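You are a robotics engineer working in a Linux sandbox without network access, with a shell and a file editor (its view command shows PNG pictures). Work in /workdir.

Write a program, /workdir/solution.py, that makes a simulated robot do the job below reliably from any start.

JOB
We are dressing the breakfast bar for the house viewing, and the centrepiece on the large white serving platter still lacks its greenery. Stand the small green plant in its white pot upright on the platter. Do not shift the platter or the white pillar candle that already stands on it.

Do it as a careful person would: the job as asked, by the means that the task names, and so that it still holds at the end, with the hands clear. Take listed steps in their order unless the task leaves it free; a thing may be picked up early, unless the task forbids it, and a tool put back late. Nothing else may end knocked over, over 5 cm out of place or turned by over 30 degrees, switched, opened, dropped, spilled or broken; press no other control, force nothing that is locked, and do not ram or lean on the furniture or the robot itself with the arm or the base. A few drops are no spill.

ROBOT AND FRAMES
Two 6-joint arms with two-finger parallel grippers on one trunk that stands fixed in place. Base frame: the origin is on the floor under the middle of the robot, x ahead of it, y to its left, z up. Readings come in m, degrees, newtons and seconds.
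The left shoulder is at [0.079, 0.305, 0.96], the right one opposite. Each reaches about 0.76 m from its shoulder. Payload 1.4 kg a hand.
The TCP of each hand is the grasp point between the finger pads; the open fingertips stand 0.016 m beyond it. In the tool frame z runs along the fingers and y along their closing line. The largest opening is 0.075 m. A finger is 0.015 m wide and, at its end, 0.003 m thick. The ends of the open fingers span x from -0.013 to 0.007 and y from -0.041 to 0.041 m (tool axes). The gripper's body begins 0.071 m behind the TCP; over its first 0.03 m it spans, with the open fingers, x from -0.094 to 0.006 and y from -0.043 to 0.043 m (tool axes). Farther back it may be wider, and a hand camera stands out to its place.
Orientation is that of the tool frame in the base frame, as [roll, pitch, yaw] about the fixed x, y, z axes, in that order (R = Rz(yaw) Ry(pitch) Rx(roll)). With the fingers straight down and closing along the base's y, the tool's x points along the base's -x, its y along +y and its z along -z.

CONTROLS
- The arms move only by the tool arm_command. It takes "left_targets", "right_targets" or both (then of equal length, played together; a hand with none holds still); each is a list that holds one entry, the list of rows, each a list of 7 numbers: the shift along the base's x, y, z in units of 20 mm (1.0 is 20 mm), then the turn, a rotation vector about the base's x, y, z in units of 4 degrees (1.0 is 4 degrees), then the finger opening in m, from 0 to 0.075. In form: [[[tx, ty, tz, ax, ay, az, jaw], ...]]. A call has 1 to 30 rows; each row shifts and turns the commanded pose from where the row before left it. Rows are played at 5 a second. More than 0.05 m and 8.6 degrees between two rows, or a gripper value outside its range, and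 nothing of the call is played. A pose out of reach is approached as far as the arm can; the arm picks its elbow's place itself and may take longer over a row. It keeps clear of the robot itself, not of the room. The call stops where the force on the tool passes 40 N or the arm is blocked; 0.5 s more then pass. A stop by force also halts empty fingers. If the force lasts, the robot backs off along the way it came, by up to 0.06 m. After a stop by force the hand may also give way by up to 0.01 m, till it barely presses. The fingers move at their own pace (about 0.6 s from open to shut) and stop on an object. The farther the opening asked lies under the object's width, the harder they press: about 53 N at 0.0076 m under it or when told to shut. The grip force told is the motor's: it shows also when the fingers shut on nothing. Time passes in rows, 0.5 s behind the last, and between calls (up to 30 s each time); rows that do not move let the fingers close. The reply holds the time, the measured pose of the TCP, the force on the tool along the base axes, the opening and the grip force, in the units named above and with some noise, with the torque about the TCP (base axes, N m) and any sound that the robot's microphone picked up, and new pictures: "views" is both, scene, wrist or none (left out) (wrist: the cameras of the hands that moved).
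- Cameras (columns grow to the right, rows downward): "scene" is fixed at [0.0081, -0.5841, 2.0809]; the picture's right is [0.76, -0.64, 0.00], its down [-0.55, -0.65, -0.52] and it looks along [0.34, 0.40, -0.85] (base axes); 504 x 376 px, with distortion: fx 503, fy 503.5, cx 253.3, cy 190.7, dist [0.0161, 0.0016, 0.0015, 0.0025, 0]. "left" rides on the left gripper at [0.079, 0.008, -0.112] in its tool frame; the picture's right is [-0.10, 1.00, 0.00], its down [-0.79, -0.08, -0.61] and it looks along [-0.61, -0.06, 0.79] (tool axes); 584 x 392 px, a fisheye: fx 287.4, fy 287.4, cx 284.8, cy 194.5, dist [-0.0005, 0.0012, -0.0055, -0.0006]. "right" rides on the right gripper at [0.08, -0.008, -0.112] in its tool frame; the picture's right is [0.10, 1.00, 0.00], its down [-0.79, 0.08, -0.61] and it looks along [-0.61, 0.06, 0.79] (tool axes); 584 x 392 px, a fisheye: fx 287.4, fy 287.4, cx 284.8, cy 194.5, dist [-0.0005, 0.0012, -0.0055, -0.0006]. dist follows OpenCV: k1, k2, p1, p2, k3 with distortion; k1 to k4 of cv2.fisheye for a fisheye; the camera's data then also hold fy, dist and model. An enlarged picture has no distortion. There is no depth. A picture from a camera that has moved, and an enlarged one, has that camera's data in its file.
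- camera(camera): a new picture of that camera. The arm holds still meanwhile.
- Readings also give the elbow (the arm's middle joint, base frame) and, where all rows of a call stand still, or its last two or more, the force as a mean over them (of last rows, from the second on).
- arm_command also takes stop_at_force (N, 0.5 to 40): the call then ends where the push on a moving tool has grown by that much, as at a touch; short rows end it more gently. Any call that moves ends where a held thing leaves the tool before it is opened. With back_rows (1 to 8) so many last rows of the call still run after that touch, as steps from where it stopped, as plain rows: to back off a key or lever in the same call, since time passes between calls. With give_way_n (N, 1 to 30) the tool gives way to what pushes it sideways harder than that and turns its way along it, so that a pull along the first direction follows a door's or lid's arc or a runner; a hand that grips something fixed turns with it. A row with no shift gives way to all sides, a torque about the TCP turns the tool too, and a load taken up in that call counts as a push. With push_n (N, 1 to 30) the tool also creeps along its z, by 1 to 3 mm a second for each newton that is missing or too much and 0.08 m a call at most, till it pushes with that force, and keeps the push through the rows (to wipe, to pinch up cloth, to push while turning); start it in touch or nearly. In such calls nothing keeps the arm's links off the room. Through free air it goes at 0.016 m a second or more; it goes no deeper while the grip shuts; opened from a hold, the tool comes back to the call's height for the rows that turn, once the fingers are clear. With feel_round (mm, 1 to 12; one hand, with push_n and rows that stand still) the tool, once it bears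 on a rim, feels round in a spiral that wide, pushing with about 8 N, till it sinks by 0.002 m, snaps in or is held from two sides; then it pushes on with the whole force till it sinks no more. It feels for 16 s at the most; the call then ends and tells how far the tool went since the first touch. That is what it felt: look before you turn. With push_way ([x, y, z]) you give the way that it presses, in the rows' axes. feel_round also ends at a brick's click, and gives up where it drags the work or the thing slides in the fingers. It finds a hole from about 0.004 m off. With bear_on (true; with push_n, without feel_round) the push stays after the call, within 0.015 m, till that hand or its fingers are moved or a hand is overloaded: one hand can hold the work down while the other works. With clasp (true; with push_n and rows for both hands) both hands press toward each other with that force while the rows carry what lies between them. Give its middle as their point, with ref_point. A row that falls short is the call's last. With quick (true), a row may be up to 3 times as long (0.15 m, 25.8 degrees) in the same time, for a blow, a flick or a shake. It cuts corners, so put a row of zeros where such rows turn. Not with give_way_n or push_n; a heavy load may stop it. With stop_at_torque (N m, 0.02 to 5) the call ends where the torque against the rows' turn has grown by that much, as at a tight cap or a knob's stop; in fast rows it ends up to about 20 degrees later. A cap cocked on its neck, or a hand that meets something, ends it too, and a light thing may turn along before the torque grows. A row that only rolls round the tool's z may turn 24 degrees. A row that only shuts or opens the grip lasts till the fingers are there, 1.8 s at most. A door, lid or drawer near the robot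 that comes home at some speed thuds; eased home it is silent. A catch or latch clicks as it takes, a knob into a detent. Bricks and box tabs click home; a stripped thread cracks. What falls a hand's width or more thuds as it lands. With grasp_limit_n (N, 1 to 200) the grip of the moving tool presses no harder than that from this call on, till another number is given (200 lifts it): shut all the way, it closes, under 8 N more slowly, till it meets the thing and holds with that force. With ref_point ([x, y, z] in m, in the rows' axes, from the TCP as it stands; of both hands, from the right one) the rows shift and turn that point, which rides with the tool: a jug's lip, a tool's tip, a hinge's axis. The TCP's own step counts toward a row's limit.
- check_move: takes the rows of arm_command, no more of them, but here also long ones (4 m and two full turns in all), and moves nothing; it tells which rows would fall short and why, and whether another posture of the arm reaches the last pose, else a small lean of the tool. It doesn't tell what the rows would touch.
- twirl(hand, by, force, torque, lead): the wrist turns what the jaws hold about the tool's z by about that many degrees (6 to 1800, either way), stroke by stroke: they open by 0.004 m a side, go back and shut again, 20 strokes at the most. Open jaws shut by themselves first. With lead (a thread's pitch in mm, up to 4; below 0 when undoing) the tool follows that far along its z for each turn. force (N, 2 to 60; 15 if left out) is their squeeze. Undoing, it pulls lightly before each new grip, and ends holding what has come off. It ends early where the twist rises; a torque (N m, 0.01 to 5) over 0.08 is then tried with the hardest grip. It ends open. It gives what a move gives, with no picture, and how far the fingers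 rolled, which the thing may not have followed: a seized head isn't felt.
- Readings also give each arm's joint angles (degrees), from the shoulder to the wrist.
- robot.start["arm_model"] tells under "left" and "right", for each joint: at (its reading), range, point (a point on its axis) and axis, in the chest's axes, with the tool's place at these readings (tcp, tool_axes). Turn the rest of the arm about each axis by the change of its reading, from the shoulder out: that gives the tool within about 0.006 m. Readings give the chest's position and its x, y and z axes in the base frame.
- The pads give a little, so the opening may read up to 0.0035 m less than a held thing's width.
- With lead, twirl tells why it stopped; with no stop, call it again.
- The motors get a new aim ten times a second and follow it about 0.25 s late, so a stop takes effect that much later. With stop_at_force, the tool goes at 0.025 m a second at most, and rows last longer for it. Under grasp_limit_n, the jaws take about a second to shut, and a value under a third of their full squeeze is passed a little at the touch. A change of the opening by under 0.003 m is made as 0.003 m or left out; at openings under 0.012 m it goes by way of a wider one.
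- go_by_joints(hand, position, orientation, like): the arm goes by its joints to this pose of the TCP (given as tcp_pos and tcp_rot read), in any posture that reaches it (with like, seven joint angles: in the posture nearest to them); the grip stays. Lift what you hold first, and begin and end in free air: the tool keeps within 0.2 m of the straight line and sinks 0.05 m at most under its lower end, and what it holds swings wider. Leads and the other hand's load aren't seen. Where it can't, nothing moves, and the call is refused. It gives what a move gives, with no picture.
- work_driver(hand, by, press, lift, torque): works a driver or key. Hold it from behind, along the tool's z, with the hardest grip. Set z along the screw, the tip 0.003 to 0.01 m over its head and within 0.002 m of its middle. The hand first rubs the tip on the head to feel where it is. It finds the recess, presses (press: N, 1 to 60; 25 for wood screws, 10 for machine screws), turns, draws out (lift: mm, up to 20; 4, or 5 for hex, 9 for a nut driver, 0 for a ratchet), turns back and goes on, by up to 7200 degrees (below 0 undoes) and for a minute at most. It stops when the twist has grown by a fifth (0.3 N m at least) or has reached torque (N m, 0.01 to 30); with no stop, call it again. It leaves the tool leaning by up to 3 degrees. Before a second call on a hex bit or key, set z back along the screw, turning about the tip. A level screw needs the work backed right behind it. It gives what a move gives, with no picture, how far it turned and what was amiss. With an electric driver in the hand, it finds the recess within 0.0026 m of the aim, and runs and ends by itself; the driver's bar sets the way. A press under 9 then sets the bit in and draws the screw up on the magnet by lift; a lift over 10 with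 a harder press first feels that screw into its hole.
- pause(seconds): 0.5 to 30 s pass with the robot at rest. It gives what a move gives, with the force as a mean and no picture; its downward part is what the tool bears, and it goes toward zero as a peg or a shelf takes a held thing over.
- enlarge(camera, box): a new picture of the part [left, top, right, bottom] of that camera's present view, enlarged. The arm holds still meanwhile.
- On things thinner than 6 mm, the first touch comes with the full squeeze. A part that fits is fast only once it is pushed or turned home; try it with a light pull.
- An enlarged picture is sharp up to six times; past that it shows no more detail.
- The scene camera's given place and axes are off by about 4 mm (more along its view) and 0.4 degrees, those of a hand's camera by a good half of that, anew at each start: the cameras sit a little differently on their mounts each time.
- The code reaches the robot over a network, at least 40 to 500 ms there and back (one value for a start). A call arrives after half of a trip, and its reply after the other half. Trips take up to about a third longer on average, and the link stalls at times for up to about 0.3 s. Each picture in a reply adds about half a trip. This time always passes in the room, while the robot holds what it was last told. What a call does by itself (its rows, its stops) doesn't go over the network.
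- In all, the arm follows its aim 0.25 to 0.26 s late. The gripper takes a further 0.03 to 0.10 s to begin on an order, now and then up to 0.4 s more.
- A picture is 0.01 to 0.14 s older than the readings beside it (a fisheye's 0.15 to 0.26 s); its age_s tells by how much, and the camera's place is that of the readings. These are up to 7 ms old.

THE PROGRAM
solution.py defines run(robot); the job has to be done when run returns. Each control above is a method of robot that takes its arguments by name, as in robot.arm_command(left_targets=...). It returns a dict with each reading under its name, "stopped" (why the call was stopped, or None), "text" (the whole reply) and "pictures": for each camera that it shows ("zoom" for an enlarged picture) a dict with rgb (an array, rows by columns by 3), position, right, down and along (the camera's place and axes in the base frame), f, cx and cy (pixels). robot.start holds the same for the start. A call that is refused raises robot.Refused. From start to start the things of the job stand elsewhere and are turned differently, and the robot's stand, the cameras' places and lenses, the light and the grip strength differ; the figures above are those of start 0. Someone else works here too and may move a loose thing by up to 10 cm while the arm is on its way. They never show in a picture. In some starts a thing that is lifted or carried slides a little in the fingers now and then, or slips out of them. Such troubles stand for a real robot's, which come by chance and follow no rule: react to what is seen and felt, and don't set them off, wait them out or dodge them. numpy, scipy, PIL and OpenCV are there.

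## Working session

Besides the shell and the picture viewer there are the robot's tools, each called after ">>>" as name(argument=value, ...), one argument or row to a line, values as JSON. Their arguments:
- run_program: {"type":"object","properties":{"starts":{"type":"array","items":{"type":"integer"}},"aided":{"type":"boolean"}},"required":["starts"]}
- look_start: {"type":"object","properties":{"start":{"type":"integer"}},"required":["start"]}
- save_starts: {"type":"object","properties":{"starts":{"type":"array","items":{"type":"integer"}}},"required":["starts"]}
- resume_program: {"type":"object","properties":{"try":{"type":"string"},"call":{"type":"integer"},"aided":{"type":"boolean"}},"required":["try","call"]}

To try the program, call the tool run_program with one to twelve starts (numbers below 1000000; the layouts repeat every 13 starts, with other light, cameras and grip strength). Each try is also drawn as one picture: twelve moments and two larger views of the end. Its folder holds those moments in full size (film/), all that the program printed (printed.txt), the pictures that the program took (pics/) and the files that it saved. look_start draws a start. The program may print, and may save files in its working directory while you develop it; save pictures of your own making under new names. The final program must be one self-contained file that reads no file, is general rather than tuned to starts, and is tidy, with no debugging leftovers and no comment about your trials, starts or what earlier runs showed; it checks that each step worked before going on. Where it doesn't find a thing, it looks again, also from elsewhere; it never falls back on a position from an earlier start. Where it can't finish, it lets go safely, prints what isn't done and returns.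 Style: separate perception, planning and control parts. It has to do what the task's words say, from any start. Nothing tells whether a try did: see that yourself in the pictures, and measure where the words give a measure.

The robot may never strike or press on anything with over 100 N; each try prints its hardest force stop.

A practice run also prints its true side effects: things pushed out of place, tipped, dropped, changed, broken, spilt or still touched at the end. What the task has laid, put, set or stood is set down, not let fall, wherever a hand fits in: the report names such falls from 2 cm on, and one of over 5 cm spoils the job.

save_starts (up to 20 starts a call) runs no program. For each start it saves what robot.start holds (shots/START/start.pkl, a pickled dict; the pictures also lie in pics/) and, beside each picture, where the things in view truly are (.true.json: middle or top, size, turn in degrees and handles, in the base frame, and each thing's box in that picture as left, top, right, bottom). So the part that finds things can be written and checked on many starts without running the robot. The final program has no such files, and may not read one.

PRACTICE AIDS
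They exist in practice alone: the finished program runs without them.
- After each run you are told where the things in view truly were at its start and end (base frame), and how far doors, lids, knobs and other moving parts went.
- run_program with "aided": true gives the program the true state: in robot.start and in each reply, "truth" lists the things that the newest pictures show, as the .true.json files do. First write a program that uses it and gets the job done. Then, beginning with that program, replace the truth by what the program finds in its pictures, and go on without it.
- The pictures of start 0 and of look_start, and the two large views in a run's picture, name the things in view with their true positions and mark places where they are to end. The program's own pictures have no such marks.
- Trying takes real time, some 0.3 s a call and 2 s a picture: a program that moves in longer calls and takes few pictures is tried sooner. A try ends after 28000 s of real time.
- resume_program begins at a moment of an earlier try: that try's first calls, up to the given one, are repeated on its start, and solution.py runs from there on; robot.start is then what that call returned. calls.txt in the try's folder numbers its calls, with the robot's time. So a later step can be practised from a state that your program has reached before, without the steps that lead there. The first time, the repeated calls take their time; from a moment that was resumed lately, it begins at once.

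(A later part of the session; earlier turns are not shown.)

```bash
cd /workdir && cat src/c_plan.py
```

```text
# ================================================================= planning

def finger_profile():
    """A finger's outline in the tool's x and z, with its thickness, from the straight edge round to the heel."""
    corners = np.array([(0.008, -0.055, 0.020), (0.005, 0.016, 0.004), (-0.008, 0.016, 0.004), (-0.017, 0.0, 0.006),
                        (-0.034, -0.016, 0.010), (-0.054, -0.033, 0.015), (-0.074, -0.042, 0.020),
                        (-0.090, -0.046, 0.022)])
    pieces = [np.linspace(a, b, count, endpoint=False)
              for a, b, count in zip(corners, corners[1:], (9, 1, 1, 2, 4, 3, 2))]
    return np.vstack([*pieces, corners[-1:]])


def hand_points():
    """Points on the fingers (from shut on the pot to wide open), the body, the camera and the wrist."""
    points = [(x, side * y, z) for x, z, thickness in finger_profile()[8:] for side in (-1, 1)
              for y in (WALL_RADIUS, JAW_OPEN / 2 + thickness)]
    for x, half, z in ((0.008, 0.057, -0.055), (-0.094, 0.045, -0.07), (-0.094, 0.045, -0.1), (0.1, 0.02, -0.112),
                       (0.105, 0.02, -0.135), (-0.08, 0.04, -0.2), (0.0, 0.04, -0.2)):
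        points += [(x, -half, z), (x, half, z)]
    return np.array(points)


def plant_points():
    """Points on the plant's outside, about its own upright axis."""
    return np.vstack([radius * level(np.arange(0, 360, 30)) + height * UP for radius, height in
                      ((0.02, 0.0), (LIP_RADIUS, LIP_TOP), (0.055, 0.076), (0.05, 0.1), (0.03, PLANT_HEIGHT))])


HAND_POINTS, PLANT_POINTS = hand_points(), plant_points()


@dataclass
class Surface:
    """The counter with what stands on it."""
    platter: Round
    candle: Round
    trinkets: tuple = ()

    def floor(self, points, margin=0.0):
        """Height of the counter or the platter; each place counts as lying `margin` nearer to the rim."""
        out = flat_distance(points, self.platter.top)
        dish = np.interp(out + margin, (WELL_RADIUS, WELL_RADIUS + 0.014, PLATTER_RADIUS),
                         (WELL_Z, WELL_Z + 0.01, RIM_Z))
        return np.where(out < PLATTER_RADIUS + margin, dish, COUNTER_Z)

    def is_served(self, plant):
        return plant.tilt < 10 and flat_distance(plant.foot, self.platter.top) < WELL_RADIUS - 0.01

    def clearance(self, points, margin, trinkets=True):
        """The least height of the points (last axis but one) over what is under them."""
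        z = self.floor(points, margin)
        for thing in (self.candle, *(self.trinkets if trinkets else ())):
            under = flat_distance(points, thing.top) < thing.radius + 0.007
            z = np.where(under, np.maximum(z, thing.top[2]), z)
        return (points[..., 2] - z).min(-1)


def grip_pose(lean, height, short=0.0):
    """The tool beside an upright plant at the origin, pointing along +x and `lean` degrees down."""
    lean, height, short = np.broadcast_arrays(np.radians(lean), height, short)
    sin, cos, zero = np.sin(lean), np.cos(lean), 0 * lean
    axes = [np.stack(v, -1) for v in ((sin, zero, cos), (zero, zero - 1, zero), (cos, zero, -sin))]
    return Pose(np.stack([-short, zero, height], -1), np.stack(axes, -1))


def grip_on(plant, tool):
    """The grip that results when the jaws shut and draw the plant into their middle plane."""
    closing = tool.R[:, 1]
    axis = unit(plant.axis - (plant.axis @ closing) * closing)
    forward = np.cross(axis, closing)
    foot = plant.at(0.035) - 0.035 * axis
    lean = np.degrees(np.arctan2(-tool.R[:, 2] @ axis, tool.R[:, 2] @ forward))
    return grip_pose(lean, (tool.p - foot) @ axis, (foot - tool.p) @ forward)


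def held_plant(tool, grip):
    frame = tool @ grip.inverse()
    return Plant(frame.p, frame.R[:, 2])


def into_leaves(grips, half_opening):
    """How deep the fingers reach into the crown at each grip."""
    x, z, _ = finger_profile().T
    edge = np.stack([x, 0 * x, z], -1)
    edge = np.vstack([edge[:-1] + share * np.diff(edge, axis=0) for share in (0, 0.33, 0.67)])
    points = grips.points(np.vstack([edge + [0, side * half_opening, 0] for side in (-1, 1)]))
    crown = np.interp(points[..., 2], *CROWN_PROFILE, left=0, right=0)
    return np.maximum(crown - np.hypot(points[..., 0], points[..., 1]), 0).max(-1)


def usable_grips():
    """Grips on the pot that keep the fingers fairly clear of the leaves, and their costs."""
    standing = [(lean, height, 0.004) for lean in range(40, 56, 3) for height in np.arange(0.028, 0.047, 0.002)]
    others = [(lean, height, 0.0) for lean in range(-170, 40, 10) for height in (0.03, 0.04)]
    lean, height, short = np.array(standing + others).T
    grips = grip_pose(lean, height, short)
    depth = into_leaves(grips, wall_radius(0.04))
    costs = (depth / 0.006) ** 2 + np.abs(height - 0.04) / 0.02
    return grips[depth < 0.012], costs[depth < 0.012]


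def rolled_grips(grips):
    """Each grip also rolled a little and moved towards its lower finger, which adds reach; and the added costs."""
    rolls = np.array([0.0, -5, 5, -10, 10, -14, 14, -18, 18])[:, None]
    shifts = np.clip(-rolls / 10, -1, 1) * [0, 0.006, 0]
    rolled = Pose((grips.p + shifts[:, None]).reshape(-1, 3),
                  (turn(np.radians(rolls) * [1, 0, 0])[:, None] @ grips.R).reshape(-1, 3, 3))
    return rolled, np.repeat((rolls / 8) ** 2, len(grips.p)) + (into_leaves(rolled, JAW_OPEN / 2) / 0.008) ** 2


def tipped_grips(grip):
    """The grip with the plant a little aslant or aloft, as it may still be let go; and the added costs."""
    ways = np.array([(roll, pitch, drop) for roll in (0, -4, 4) for pitch in (0, -3, 3, -6, 6, -9, 9)
                     for drop in (0, 0.003, 0.006, 0.01)])
    spins, slants = np.radians(ways * [1, 1, 0]), np.hypot(ways[:, 0], ways[:, 1])
    lifts = ways[:, 2] + FOOT_RADIUS * np.radians(slants)
    return Pose(lifts[:, None] * UP, turn(spins)) @ grip, (slants / 5.5) ** 2 + ways[:, 2] / 0.004


def way_out(hold, axis):
    """The direction in which a hand backs off a plant: along the fingers, but staying under the leaves."""
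    back, forward = -hold.R[..., 2], unit(np.cross(axis, hold.R[..., 1]))
    outward, rise = dot(back, forward)[..., None], dot(back, axis)[..., None]
    return unit(outward * forward + np.minimum(rise, 0.27 * np.abs(outward)) * axis)


def holds_on(plant, grips):
    """Tool poses [grip, way] for every way round the plant."""
    sideways = unit(np.cross(UP, plant.axis) if 3 < plant.tilt < 177 else np.cross(plant.axis, [1.0, 0, 0]))
    frame = np.stack([np.cross(sideways, plant.axis), sideways, plant.axis], -1)
    around = turn(np.radians(np.arange(0, 360, 4.0))[:, None] * UP)
    return Pose(plant.foot, frame @ around) @ grips[:, None]


@dataclass
class Move:
    """One arm's hold on the plant, either to take it up or to put it down."""
    arm: object
    hold: Pose
    plant: Plant
    cost: float

    def backed(self, distance, rise=0.0):
        return self.hold.shifted(distance * way_out(self.hold, self.plant.axis) + rise * UP)


class Planner:
    """Chooses holds and stopovers so that the plant ends upright on the platter in few, safe carries."""

    CARRY_COST, LYING_COST = 4.0, 15.0
    SIDES = (-1, 1)     # the hand keeps rolled to one side during a carry, so that the plant never turns over

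    def __init__(self, arms, surface):
        self.arms, self.surface = arms, surface
        self.grips, self.grip_costs = usable_grips()
        goals, goal_costs = self._platter_places()
        self.places = goals + self._counter_places()
        tables = np.array([self._hold_table(arm) for arm in arms]) + self.grip_costs / 2   # arm, side, place, grip
        self.to_go = np.concatenate([goal_costs, np.full(len(self.places) - len(goals), np.inf)])
        lying = self.LYING_COST * np.array([plant.tilt > 30 for plant in self.places])
        for _ in range(4):
            self.once_held = (tables + self.to_go[:, None]).min(2) + self.CARRY_COST
            self.to_go[len(goals):] = ((tables + self.once_held[:, :, None]).min((0, 1, 3)) + lying)[len(goals):]

    def _platter_places(self):
        """Places on the platter's flat well, the cheaper the farther from the candle."""
        spots = at_height(self.surface.platter.top, WELL_Z) + (WELL_RADIUS - 0.025) * level(np.arange(0, 360, 7.5))
        room = flat_distance(spots, self.surface.candle.top) - CANDLE_RADIUS - CROWN_RADIUS
        return [Plant(spot, UP) for spot in spots[room > 0.004]], np.maximum(0.022 - room[room > 0.004], 0) / 0.005

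    def _counter_places(self):
        """Stopovers between the arms, no nearer to the counter's edge than the platter reaches."""
        platter, places = self.surface.platter.top, []
        side = 1 if platter[1] < 0.1 else -1
        for column, x in enumerate((-0.135, -0.1, -0.065, -0.03)):
            for row, y in enumerate((0.17, 0.21, 0.25, 0.29, 0.33, 0.37)):
                middle = platter + [x, side * y, 0]
                if any(flat_distance(middle, thing.top) < thing.radius + 0.075
                       for thing in (self.surface.platter, *self.surface.trinkets)):
                    continue
                places.append(Plant(at_height(middle, COUNTER_Z), UP))
                if column % 2 and row % 2:
                    places += [Plant.resting(middle - 0.05 * level(heading), tilted(LYING_TILT - 4, heading), COUNTER_Z)
                               for heading in range(0, 360, 30)]
        return places

    def _hold_table(self, arm):
        rows = []
        for plant in self.places:
            costs, joints = self._hold_costs(arm, holds_on(plant, self.grips), plant)
            rows.append([np.where(self._on_side(joints, side), costs, np.inf).min(1) for side in self.SIDES])
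        return np.swapaxes(rows, 0, 1)

    @staticmethod
    def _on_side(joints, side):
        return side * joints[..., 5] > -np.radians(40)

    def _hold_costs(self, arm, holds, plant):
        """Cost of each hold, from its reach and its clearance and those of the way to it; also its joints."""
        costs, joints = np.full(holds.p.shape[:-1], np.inf), np.zeros((*holds.p.shape[:-1], 6))
        usable = holds.R[..., 2, 2] < -0.3
        joints[usable], slack = arm.reach(holds[usable])
        usable[usable], slack = slack > 1.5, slack[slack > 1.5]
        holds = holds[usable]
        back = way_out(holds, plant.axis)
        points = holds.points(HAND_POINTS)
        gap = self.surface.clearance(points, 0.003, trinkets=False)
        cost = np.maximum(9 - slack, 0) / 4 + np.maximum(0.005 - gap, 0) / 0.002
        cost += np.where(gap < 0, np.inf, 0) + 3.0 * (self.surface.clearance(points, 0.003) < 0)
        for distance, rise in ((0.02, 0.008), (0.05, 0.02), (NEAR_LOOK, 0.02)):
            shift = distance * back + rise * UP
            cost += np.where(self.surface.clearance(points + shift[:, None], 0.003, trinkets=False) < 0.002, np.inf, 0)
        look = holds.shifted(NEAR_LOOK * back)
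        cost += np.maximum(3 - arm.reach(look)[1], 0) / 2
        wrist = arm.kinematics.wrist(look)
        for other in self.arms:
            if other is not arm:
                cost += np.maximum(0.19 - flat_distance(wrist, other.home.p), 0) / 0.02
        costs[usable] = cost + np.maximum(0.13 - wrist[:, 0], 0) / 0.01
        return costs, joints

    @staticmethod
    def _change_costs(arm, joints, planned):
        """Cost of the way from where the arm is, and of departing from a move that is under way."""
        costs = 0.5 * np.linalg.norm(joints - arm.joints, axis=-1)
        if planned is None:
            return costs
        change = np.linalg.norm(joints - arm.reach(planned.hold)[0], axis=-1) if planned.arm is arm else np.inf
        return costs + np.minimum(3 * change, 3.0)

    def pick(self, plant, failed=(), planned=None):
        """The best way to take the plant up, or None; holds like those that failed are avoided."""
        grips, extra = rolled_grips(self.grips)
        base = np.arange(len(extra)) % len(self.grip_costs)
        holds = holds_on(plant, grips)
        extra = (extra + self.grip_costs[base] / 2)[:, None]
        for move in failed:
            if flat_distance(move.plant.foot, plant.foot) < 0.03:
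                extra = extra + 2.0 * (dot(holds.R[..., 2], move.hold.R[:, 2]) > np.cos(np.radians(12)))
        moves = []
        for arm, once_held in zip(self.arms, self.once_held):
            costs, joints = self._hold_costs(arm, holds, plant)
            costs += np.min([np.where(self._on_side(joints, side), rest[base, None], np.inf)
                             for side, rest in zip(self.SIDES, once_held)], 0)
            moves.append(best_move(arm, holds, plant, costs + extra + self._change_costs(arm, joints, planned)))
        return cheapest(moves)

    def put(self, arm, grip, planned=None):
        """The best way to put down the plant that is held with this grip, or None."""
        grips, extra = tipped_grips(grip)
        sides = [side for side in self.SIDES if self._on_side(arm.joints, side)]
        to_go = np.minimum(self.to_go, 100.0)
        best = None
        for index in np.argsort(to_go):
            if best and to_go[index] > best.cost:
                break
            plant = self.places[index]
            holds = holds_on(plant, grips)
            costs, joints = self._hold_costs(arm, holds, plant)
            costs += np.where(np.any([self._on_side(joints, side) for side in sides], 0), 0, np.inf)
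            costs += extra[:, None] + self._change_costs(arm, joints, planned) + to_go[index]
            best = cheapest([best, best_move(arm, holds, plant, costs)])
        return best

    def way_in(self, move):
        """Poses from the near look to the hold, raised where the hand has to pass over something."""
        poses, rise = [move.hold], 0.0
        for distance in np.linspace(0, NEAR_LOOK, 16)[1:]:
            gap = self.surface.clearance(move.backed(distance).points(HAND_POINTS), 0.006)
            rise = min(max(rise, 0.006 - gap), 0.5 * distance)
            poses.append(move.backed(distance, rise))
        return poses[::-1]

    def carry_route(self, arm, grip, goal):
        """Poses that take the held plant over a goal, low above the counter, so that it cannot fall far."""
        points = np.vstack([HAND_POINTS, grip.inverse().points(PLANT_POINTS)])
        return route(arm, goal, lambda pose: 0.014 - self.surface.clearance(pose.points(points), 0.012))


def travel_route(arm, goal):
    """Poses that take the empty hand to a goal, above everything on the counter."""
    return [*route(arm, goal, lambda pose: TRAVEL_Z - pose.points(HAND_POINTS)[:, 2].min()), goal]


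def route(arm, goal, rise_needed):
    """The straight way by the joints, with the shoulder turned to give each pose the height that it needs."""
    start, end = arm.joints, arm.reach(goal)[0]
    count = 2 + int(max(np.degrees(np.abs(end - start).max()) / 3, arm.pose.gap_to(goal)[0] / 0.012))
    joints = np.linspace(start, end, count)
    apart = np.abs(np.subtract.outer(range(count), range(count)))
    rises = np.zeros(count)
    for _ in range(3):
        poses = [arm.pose_at(q, rise) for q, rise in zip(joints, rises)]
        rises = np.maximum((rises + [rise_needed(pose) for pose in poses] - 0.006 * apart).max(1), 0)
    return [arm.pose_at(q, rise) for q, rise in zip(joints, rises)]


def lookouts(arm):
    """Poses from which a hand's camera overlooks the counter."""
    inward = -np.sign(arm.kinematics.root[1])
    for heading in (15 * inward, 50 * inward):
        yield Pose(at_height(arm.kinematics.root + 0.33 * level(heading), COUNTER_Z + 0.2),
                   turn(np.radians(heading + 180) * UP) @ grip_pose(110, 0).R)


def best_move(arm, holds, plant, costs):
    best = np.unravel_index(costs.argmin(), costs.shape)
    return Move(arm, holds[best], plant, costs[best]) if np.isfinite(costs[best]) else None


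def cheapest(moves):
    return min(filter(None, moves), key=lambda move: move.cost, default=None)
```

```bash
cd /workdir && cat src/d_ctrl.py src/e_job.py
```

```text
# ================================================================== control

class Setback(Exception):
    """A step did not go as planned."""


class Arm:
    """One arm.  Its readings are a little off; poses going in and out here are corrected for that.

    The error is modelled as an offset for each joint and a level shift, and is learnt from the hand's camera.
    """

    ERROR_DOUBT = np.array([*np.radians([1.1, 0.8, 0.8, 2.5, 2.5, 2.5]), 0.008, 0.008])
    ERROR_DRIFT = np.array([*np.radians([0.2, 0.2, 0.2, 0.4, 0.4, 0.4]), 0.004, 0.004])
    FRICTION = np.radians([0.17, 0.68, 0.42, 0.26, 0.4, 0.28])    # how far each joint trails its command

    def __init__(self, robot, hand):
        self.robot, self.hand = robot, hand
        self.kinematics = Kinematics(robot.start, hand)
        self.error = np.zeros(8)
        self.error_covariance = np.diag(self.ERROR_DOUBT ** 2)
        self.sag, self.direction = np.zeros(6), np.zeros(6)
        self.jaw = JAW_OPEN
        self._note(robot.start)
        self.aim = self.reading
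        self.home = Pose(at_height(self.reading.p - [0.02, 0, 0], COUNTER_Z + 0.1), self.reading.R)

    def _note(self, reply):
        self.reading = Pose(np.array(reply[f"{self.hand}_tcp_pos"]),
                            Rotation.from_euler("xyz", reply[f"{self.hand}_tcp_rot"], degrees=True).as_matrix())
        self.joints = self.kinematics.solve(self.reading)[0]
        self.gap = reply[f"{self.hand}_finger_gap"]

    def _pose_with(self, joints, error):
        return self.kinematics.pose(joints + error[:6]).shifted([*error[6:], 0])

    @property
    def pose(self):
        return self._pose_with(self.joints, self.error)

    @property
    def is_out(self):
        return flat_distance(self.reading.p, self.home.p) > 0.05 or self.reading.gap_to(self.home)[1] > 20

    def pose_at(self, joints, rise):
        """The pose at these readings, with the shoulder turned further so that the hand rises."""
        radius = flat_distance(self._pose_with(joints, self.error).p, self.kinematics.root)
        return self._pose_with(joints - np.eye(6)[1] * rise / radius, self.error)

    def reach(self, pose):
        """The readings at a pose, and how many degrees the joints have to spare there."""
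        joints, stretch = self.kinematics.solve(pose.shifted([*-self.error[6:], 0]))
        joints = joints - self.error[:6]
        low, high = self.kinematics.limits.T
        return joints, np.minimum(np.degrees(np.minimum(joints - low, high - joints).min(-1)), stretch / 0.002)

    # ---- the hand's camera

    def view(self, picture):
        """A picture of this hand's camera, placed where the hand actually is."""
        pose = self.pose
        correction = pose @ self.reading.inverse()
        moved = dict(picture, position=correction.p + correction.R @ np.array(picture["position"]))
        for axis in ("right", "down", "along"):
            moved[axis] = correction.R @ np.array(picture[axis])
        twists = []
        for nudge in self._error_spread().T:
            change = self._pose_with(self.joints, self.error + 0.01 * nudge) @ pose.inverse()
            twists.append(100 * np.concatenate([change.p, Rotation.from_matrix(change.R).as_rotvec()]))
        return View(moved, np.array(twists).T)

    def _error_spread(self):
        return np.linalg.cholesky(self.error_covariance + np.diag(self.ERROR_DRIFT ** 2))

    def learn(self, sighting):
        """Improve the error model from a sighting made with this hand's camera."""
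        spread = self._error_spread()
        self.error = self.error + spread @ sighting.camera_draw
        self.error_covariance = spread @ sighting.camera_covariance @ spread.T

    # ---- moving

    def _play(self, aims, **options):
        """Send the aims, which are poses as the joints read them, as rows."""
        rows = []
        for aim in aims:
            spin = np.degrees(turn_between(self.aim.R, aim.R))
            rows.append([float(v) for v in (*((aim.p - self.aim.p) / 0.02), *(spin / 4), self.jaw)])
            self.aim = aim
        for first in range(0, len(rows), 30):
            try:
                reply = self.robot.arm_command(**{f"{self.hand}_targets": [rows[first:first + 30]]}, **options)
            except self.robot.Refused as refusal:
                self.aim = self.reading
                raise Setback(f"a move was refused: {refusal}") from refusal
            self._note(reply)
            if reply["stopped"]:
                self.aim = self.reading
                raise Setback(reply["stopped"])
        distance, angle = self.reading.gap_to(self.aim)
        if distance > 0.03 or angle > 7:
            self.aim = self.reading
            raise Setback(f"the {self.hand} hand did not get where it was sent")

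    def follow(self, poses, step=0.025, spin=5.0):
        """Pass through the poses in straight lines, leading each joint by its friction."""
        low, high = self.kinematics.limits.T + np.radians([[0.3], [-0.3]])
        aims, last, joints, before = [], self.pose, self.joints, self.joints
        for pose in poses:
            distance, angle = last.gap_to(pose)
            count = int(max(1, np.ceil(distance / step - 0.2), np.ceil(angle / spin - 0.2)))
            for i in range(count):
                previous, joints = joints, self.reach(last.towards(pose, (i + 1) / count))[0]
                moving = np.abs(joints - previous) > np.radians(0.02)
                self.direction = np.where(moving, np.sign(joints - previous), self.direction)
                command = np.clip(joints + self.direction * self.FRICTION - self.sag, low, high)
                aims += self._split(aims[-1] if aims else self.aim, self.kinematics.pose(command))
            last = pose
        self._play(aims + aims[-1:])
        surprise = np.clip(self.joints - command + self.direction * self.FRICTION - self.sag, -0.01, 0.01)
        moved = np.abs(self.joints - before) > np.radians(0.15)
        self.sag = np.clip(self.sag + np.where(moved, 0.6, 0.3) * surprise, -0.025, 0.025)

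    @staticmethod
    def _split(start, end):
        """The end pose, with as many poses before it as keep each row within its limits."""
        distance, angle = start.gap_to(end)
        count = 1 + int(max(distance / 0.045, angle / 8))
        return [start.towards(end, (i + 1) / count) for i in range(count)]

    def settle(self, pose, tolerance=0.002):
        """Make up for what the last move fell short of a pose."""
        for _ in range(2):
            if self.pose.gap_to(pose)[0] > tolerance:
                self.follow([pose], step=0.004)

    def set_jaw(self, opening, **options):
        self.jaw = min(opening, JAW_OPEN)
        self._play([self.aim] * 4, **options)

    @property
    def holds_pot(self):
        return self.jaw == 0 and 2 * FOOT_RADIUS < self.gap < 2 * LIP_RADIUS + 0.004


class Load:
    """The plant in a hand.  The leaves hide the pot, but show how far it has tipped between the fingers."""

    def __init__(self, arm, plant, crown_offset):
        self.arm = arm
        self.grip = grip_on(plant, arm.pose)
        self.lopsided = crown_offset @ unit(np.cross(plant.axis, arm.pose.R[:, 1]))

    def update(self, view):
        tool = self.arm.pose
        plant = held_plant(tool, self.grip)
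        offset = crown_offset(view, plant)
        if offset is not None and (view.eye - plant.foot) @ plant.axis > PLANT_HEIGHT + 0.03:
            ahead = offset @ unit(np.cross(plant.axis, tool.R[:, 1])) - self.lopsided
            pinch = self.grip.p[2] * UP
            slid = np.clip(0.5 * ahead, -0.006, 0.006)
            tipped = np.clip((ahead - slid) / (CROWN_HEIGHT - pinch[2]), -0.5, 0.5)
            self.grip = self.grip.turned([0, -tipped, 0], pinch).shifted([-slid, 0, 0])


# ================================================================== the job

class CannotFinish(Exception):
    """There is no way left to do the job."""


class Job:
    """Finds the things, then carries the plant, stage by stage, until it is seen standing on the platter."""

    MOST_CARRIES = 10

    def __init__(self, robot):
        self.arms = [Arm(robot, hand) for hand in HANDS]
        self.cameras = Cameras(robot, self.arms)
        self.surface = self.planner = None
        self.failed_picks = []
        self.engaged = None     # the move of a hand that has its fingers at the plant

    def do(self):
        self.surface = Surface(*self.find_platter())
        plant = self.find_plant()
        self.surface.trinkets = find_trinkets(self.cameras.picture("scene"), plant)
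        self.planner = Planner(self.arms, self.surface)
        for _ in range(self.MOST_CARRIES):
            try:
                plant = plant or self.find_plant()
                if not self.surface.is_served(plant):
                    plant = self.put_down(self.take_up(plant))
                if self.surface.is_served(plant) and self.confirm(plant):
                    return
            except Setback as setback:
                print(f"Trying again: {setback}.")
                self.let_go()
            plant = None
        raise CannotFinish("the plant could not be brought there")

    # ---- searching

    def viewpoints(self):
        """The cameras to search with, one after another; the arms move in between to give new views."""
        yield "scene"
        yield from (arm.hand for arm in self.arms if arm.is_out)
        self.park()
        yield "scene"
        for arm in self.arms:
            for pose in lookouts(arm):
                self.travel(arm, pose)
                yield arm.hand

    def find_platter(self):
        for camera in self.viewpoints():
            if found := self.cameras.search_platter(camera):
                return found
        raise CannotFinish("the platter with the candle was not found")

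    def find_plant(self):
        doubtful = []
        for camera in self.viewpoints():
            if sighting := self.cameras.search_plant(camera, self.surface.floor):
                if sighting.sure:
                    return sighting.thing
                doubtful.append(sighting)
        if not doubtful:
            raise CannotFinish("the plant was not found")
        return max(doubtful, key=lambda sighting: sighting.score).thing

    def confirm(self, plant):
        """With the hands clear: are the leaves still where those of the standing plant belong?"""
        self.park()
        view = self.cameras.close_up("scene", self.cameras.picture("scene"), plant.at(0.06), 0.125)
        offset = crown_offset(view, plant)
        return offset is not None and np.linalg.norm(offset) < 0.03

    # ---- moving the empty hands

    def travel(self, arm, goal):
        """Take one hand to a pose over the counter; the other one makes room first."""
        self.park(but=arm)
        if not arm.is_out:
            arm.follow([arm.home])
        arm.follow(travel_route(arm, goal))

    def park(self, but=None):
        for arm in self.arms:
            if arm is not but and arm.is_out:
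                arm.follow(travel_route(arm, arm.home))

    def let_go(self):
        """Open the fingers gently, and back them away from the plant."""
        if self.engaged:
            arm, axis = self.engaged.arm, self.engaged.plant.axis
            if arm.holds_pot:
                arm.set_jaw(arm.gap + 0.007)
            arm.set_jaw(JAW_OPEN)
            here = Move(arm, arm.pose, self.engaged.plant, 0.0)
            self.engaged = None
            arm.follow(self.planner.way_in(here)[::-1], step=0.01)

    # ---- taking the plant up

    def line_up(self, plant):
        """Bring a hand before the plant, and refine the hold until it has been checked from close by."""
        move, looked = None, None
        for _ in range(6):
            move = self.planner.pick(plant, self.failed_picks, move)
            if move is None:
                raise CannotFinish("the plant is out of reach")
            arm, near = move.arm, move.backed(NEAR_LOOK, 0.012)
            distance, angle = arm.pose.gap_to(near)
            if looked is arm and distance < 0.02 and angle < 12:
                return move
            if looked is arm and distance < 0.09 and angle < 25:
                arm.follow([near], step=0.015)
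            else:
                self.travel(arm, move.backed(FAR_LOOK, 0.04))
            plant = self.cameras.recheck_plant(arm, plant, 0.003 if looked is arm else 0.006)
            if plant is None:
                self.failed_picks.append(move)
                raise Setback("the plant is not where it was seen")
            looked = arm
        raise Setback("no steady hold was found")

    def take_up(self, plant):
        """Reach in under the leaves and pinch the pot; returns the load."""
        move = self.line_up(plant)
        arm, way = move.arm, self.planner.way_in(move)
        self.failed_picks.append(move)
        arm.follow(way[:-4], step=0.012)
        self.engaged = move
        offset = crown_offset(self.cameras.picture(arm.hand), move.plant)
        if offset is None or np.linalg.norm(offset) > 0.025:
            raise Setback("the plant has moved")
        arm.follow(way[-4:], step=0.007)
        arm.settle(move.hold)
        arm.set_jaw(0.0, grasp_limit_n=GRIP_FORCE)
        if not arm.holds_pot:
            raise Setback("the fingers missed the pot")
        self.failed_picks.pop()
        return Load(arm, move.plant, offset)

    # ---- putting it down

    def plan_put(self, load, planned=None):
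        """Check the grip, and choose how to put the plant down with it."""
        if not load.arm.holds_pot:
            raise Setback("the pot has slipped out")
        load.update(self.cameras.picture(load.arm.hand))
        self.engaged = self.planner.put(load.arm, load.grip, planned) or self.engaged
        return self.engaged

    def put_down(self, load):
        """Carry the plant to its next place, lower it and let go; returns it as it should then rest."""
        arm = load.arm
        move = self.plan_put(load)
        if self.surface.is_served(move.plant):
            outward = level(heading_of(move.plant.foot - self.surface.candle.top))
            arm.follow(self.planner.carry_route(arm, load.grip, move.hold.shifted(0.035 * outward)), step=0.015)
            self.cameras.recheck_platter(arm, self.surface.platter)
            move = self.plan_put(load, move)
        for _ in range(3):
            arm.follow(self.planner.carry_route(arm, load.grip, move.hold), step=0.015)
            if self.surface.is_served(move.plant):
                self.cameras.recheck_platter(arm, self.surface.platter)
            move = self.plan_put(load, move)
            distance, angle = arm.pose.gap_to(move.hold)
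            if flat_distance(arm.pose.p, move.hold.p) < 0.015 and angle < 10:
                break
        arm.follow([move.hold.shifted(0.008 * UP)], step=0.008)
        arm.follow([move.hold], step=0.004)
        arm.settle(move.hold)
        self.let_go()
        return move.plant


def run(robot):
    job = Job(robot)
    try:
        job.do()
        print("Done: the plant stands on the platter.")
    except (CannotFinish, Setback) as reason:
        print(f"Not done: the plant does not stand on the platter, because {reason}.")
        with suppress(Setback):
            job.let_go()
            job.park()
```

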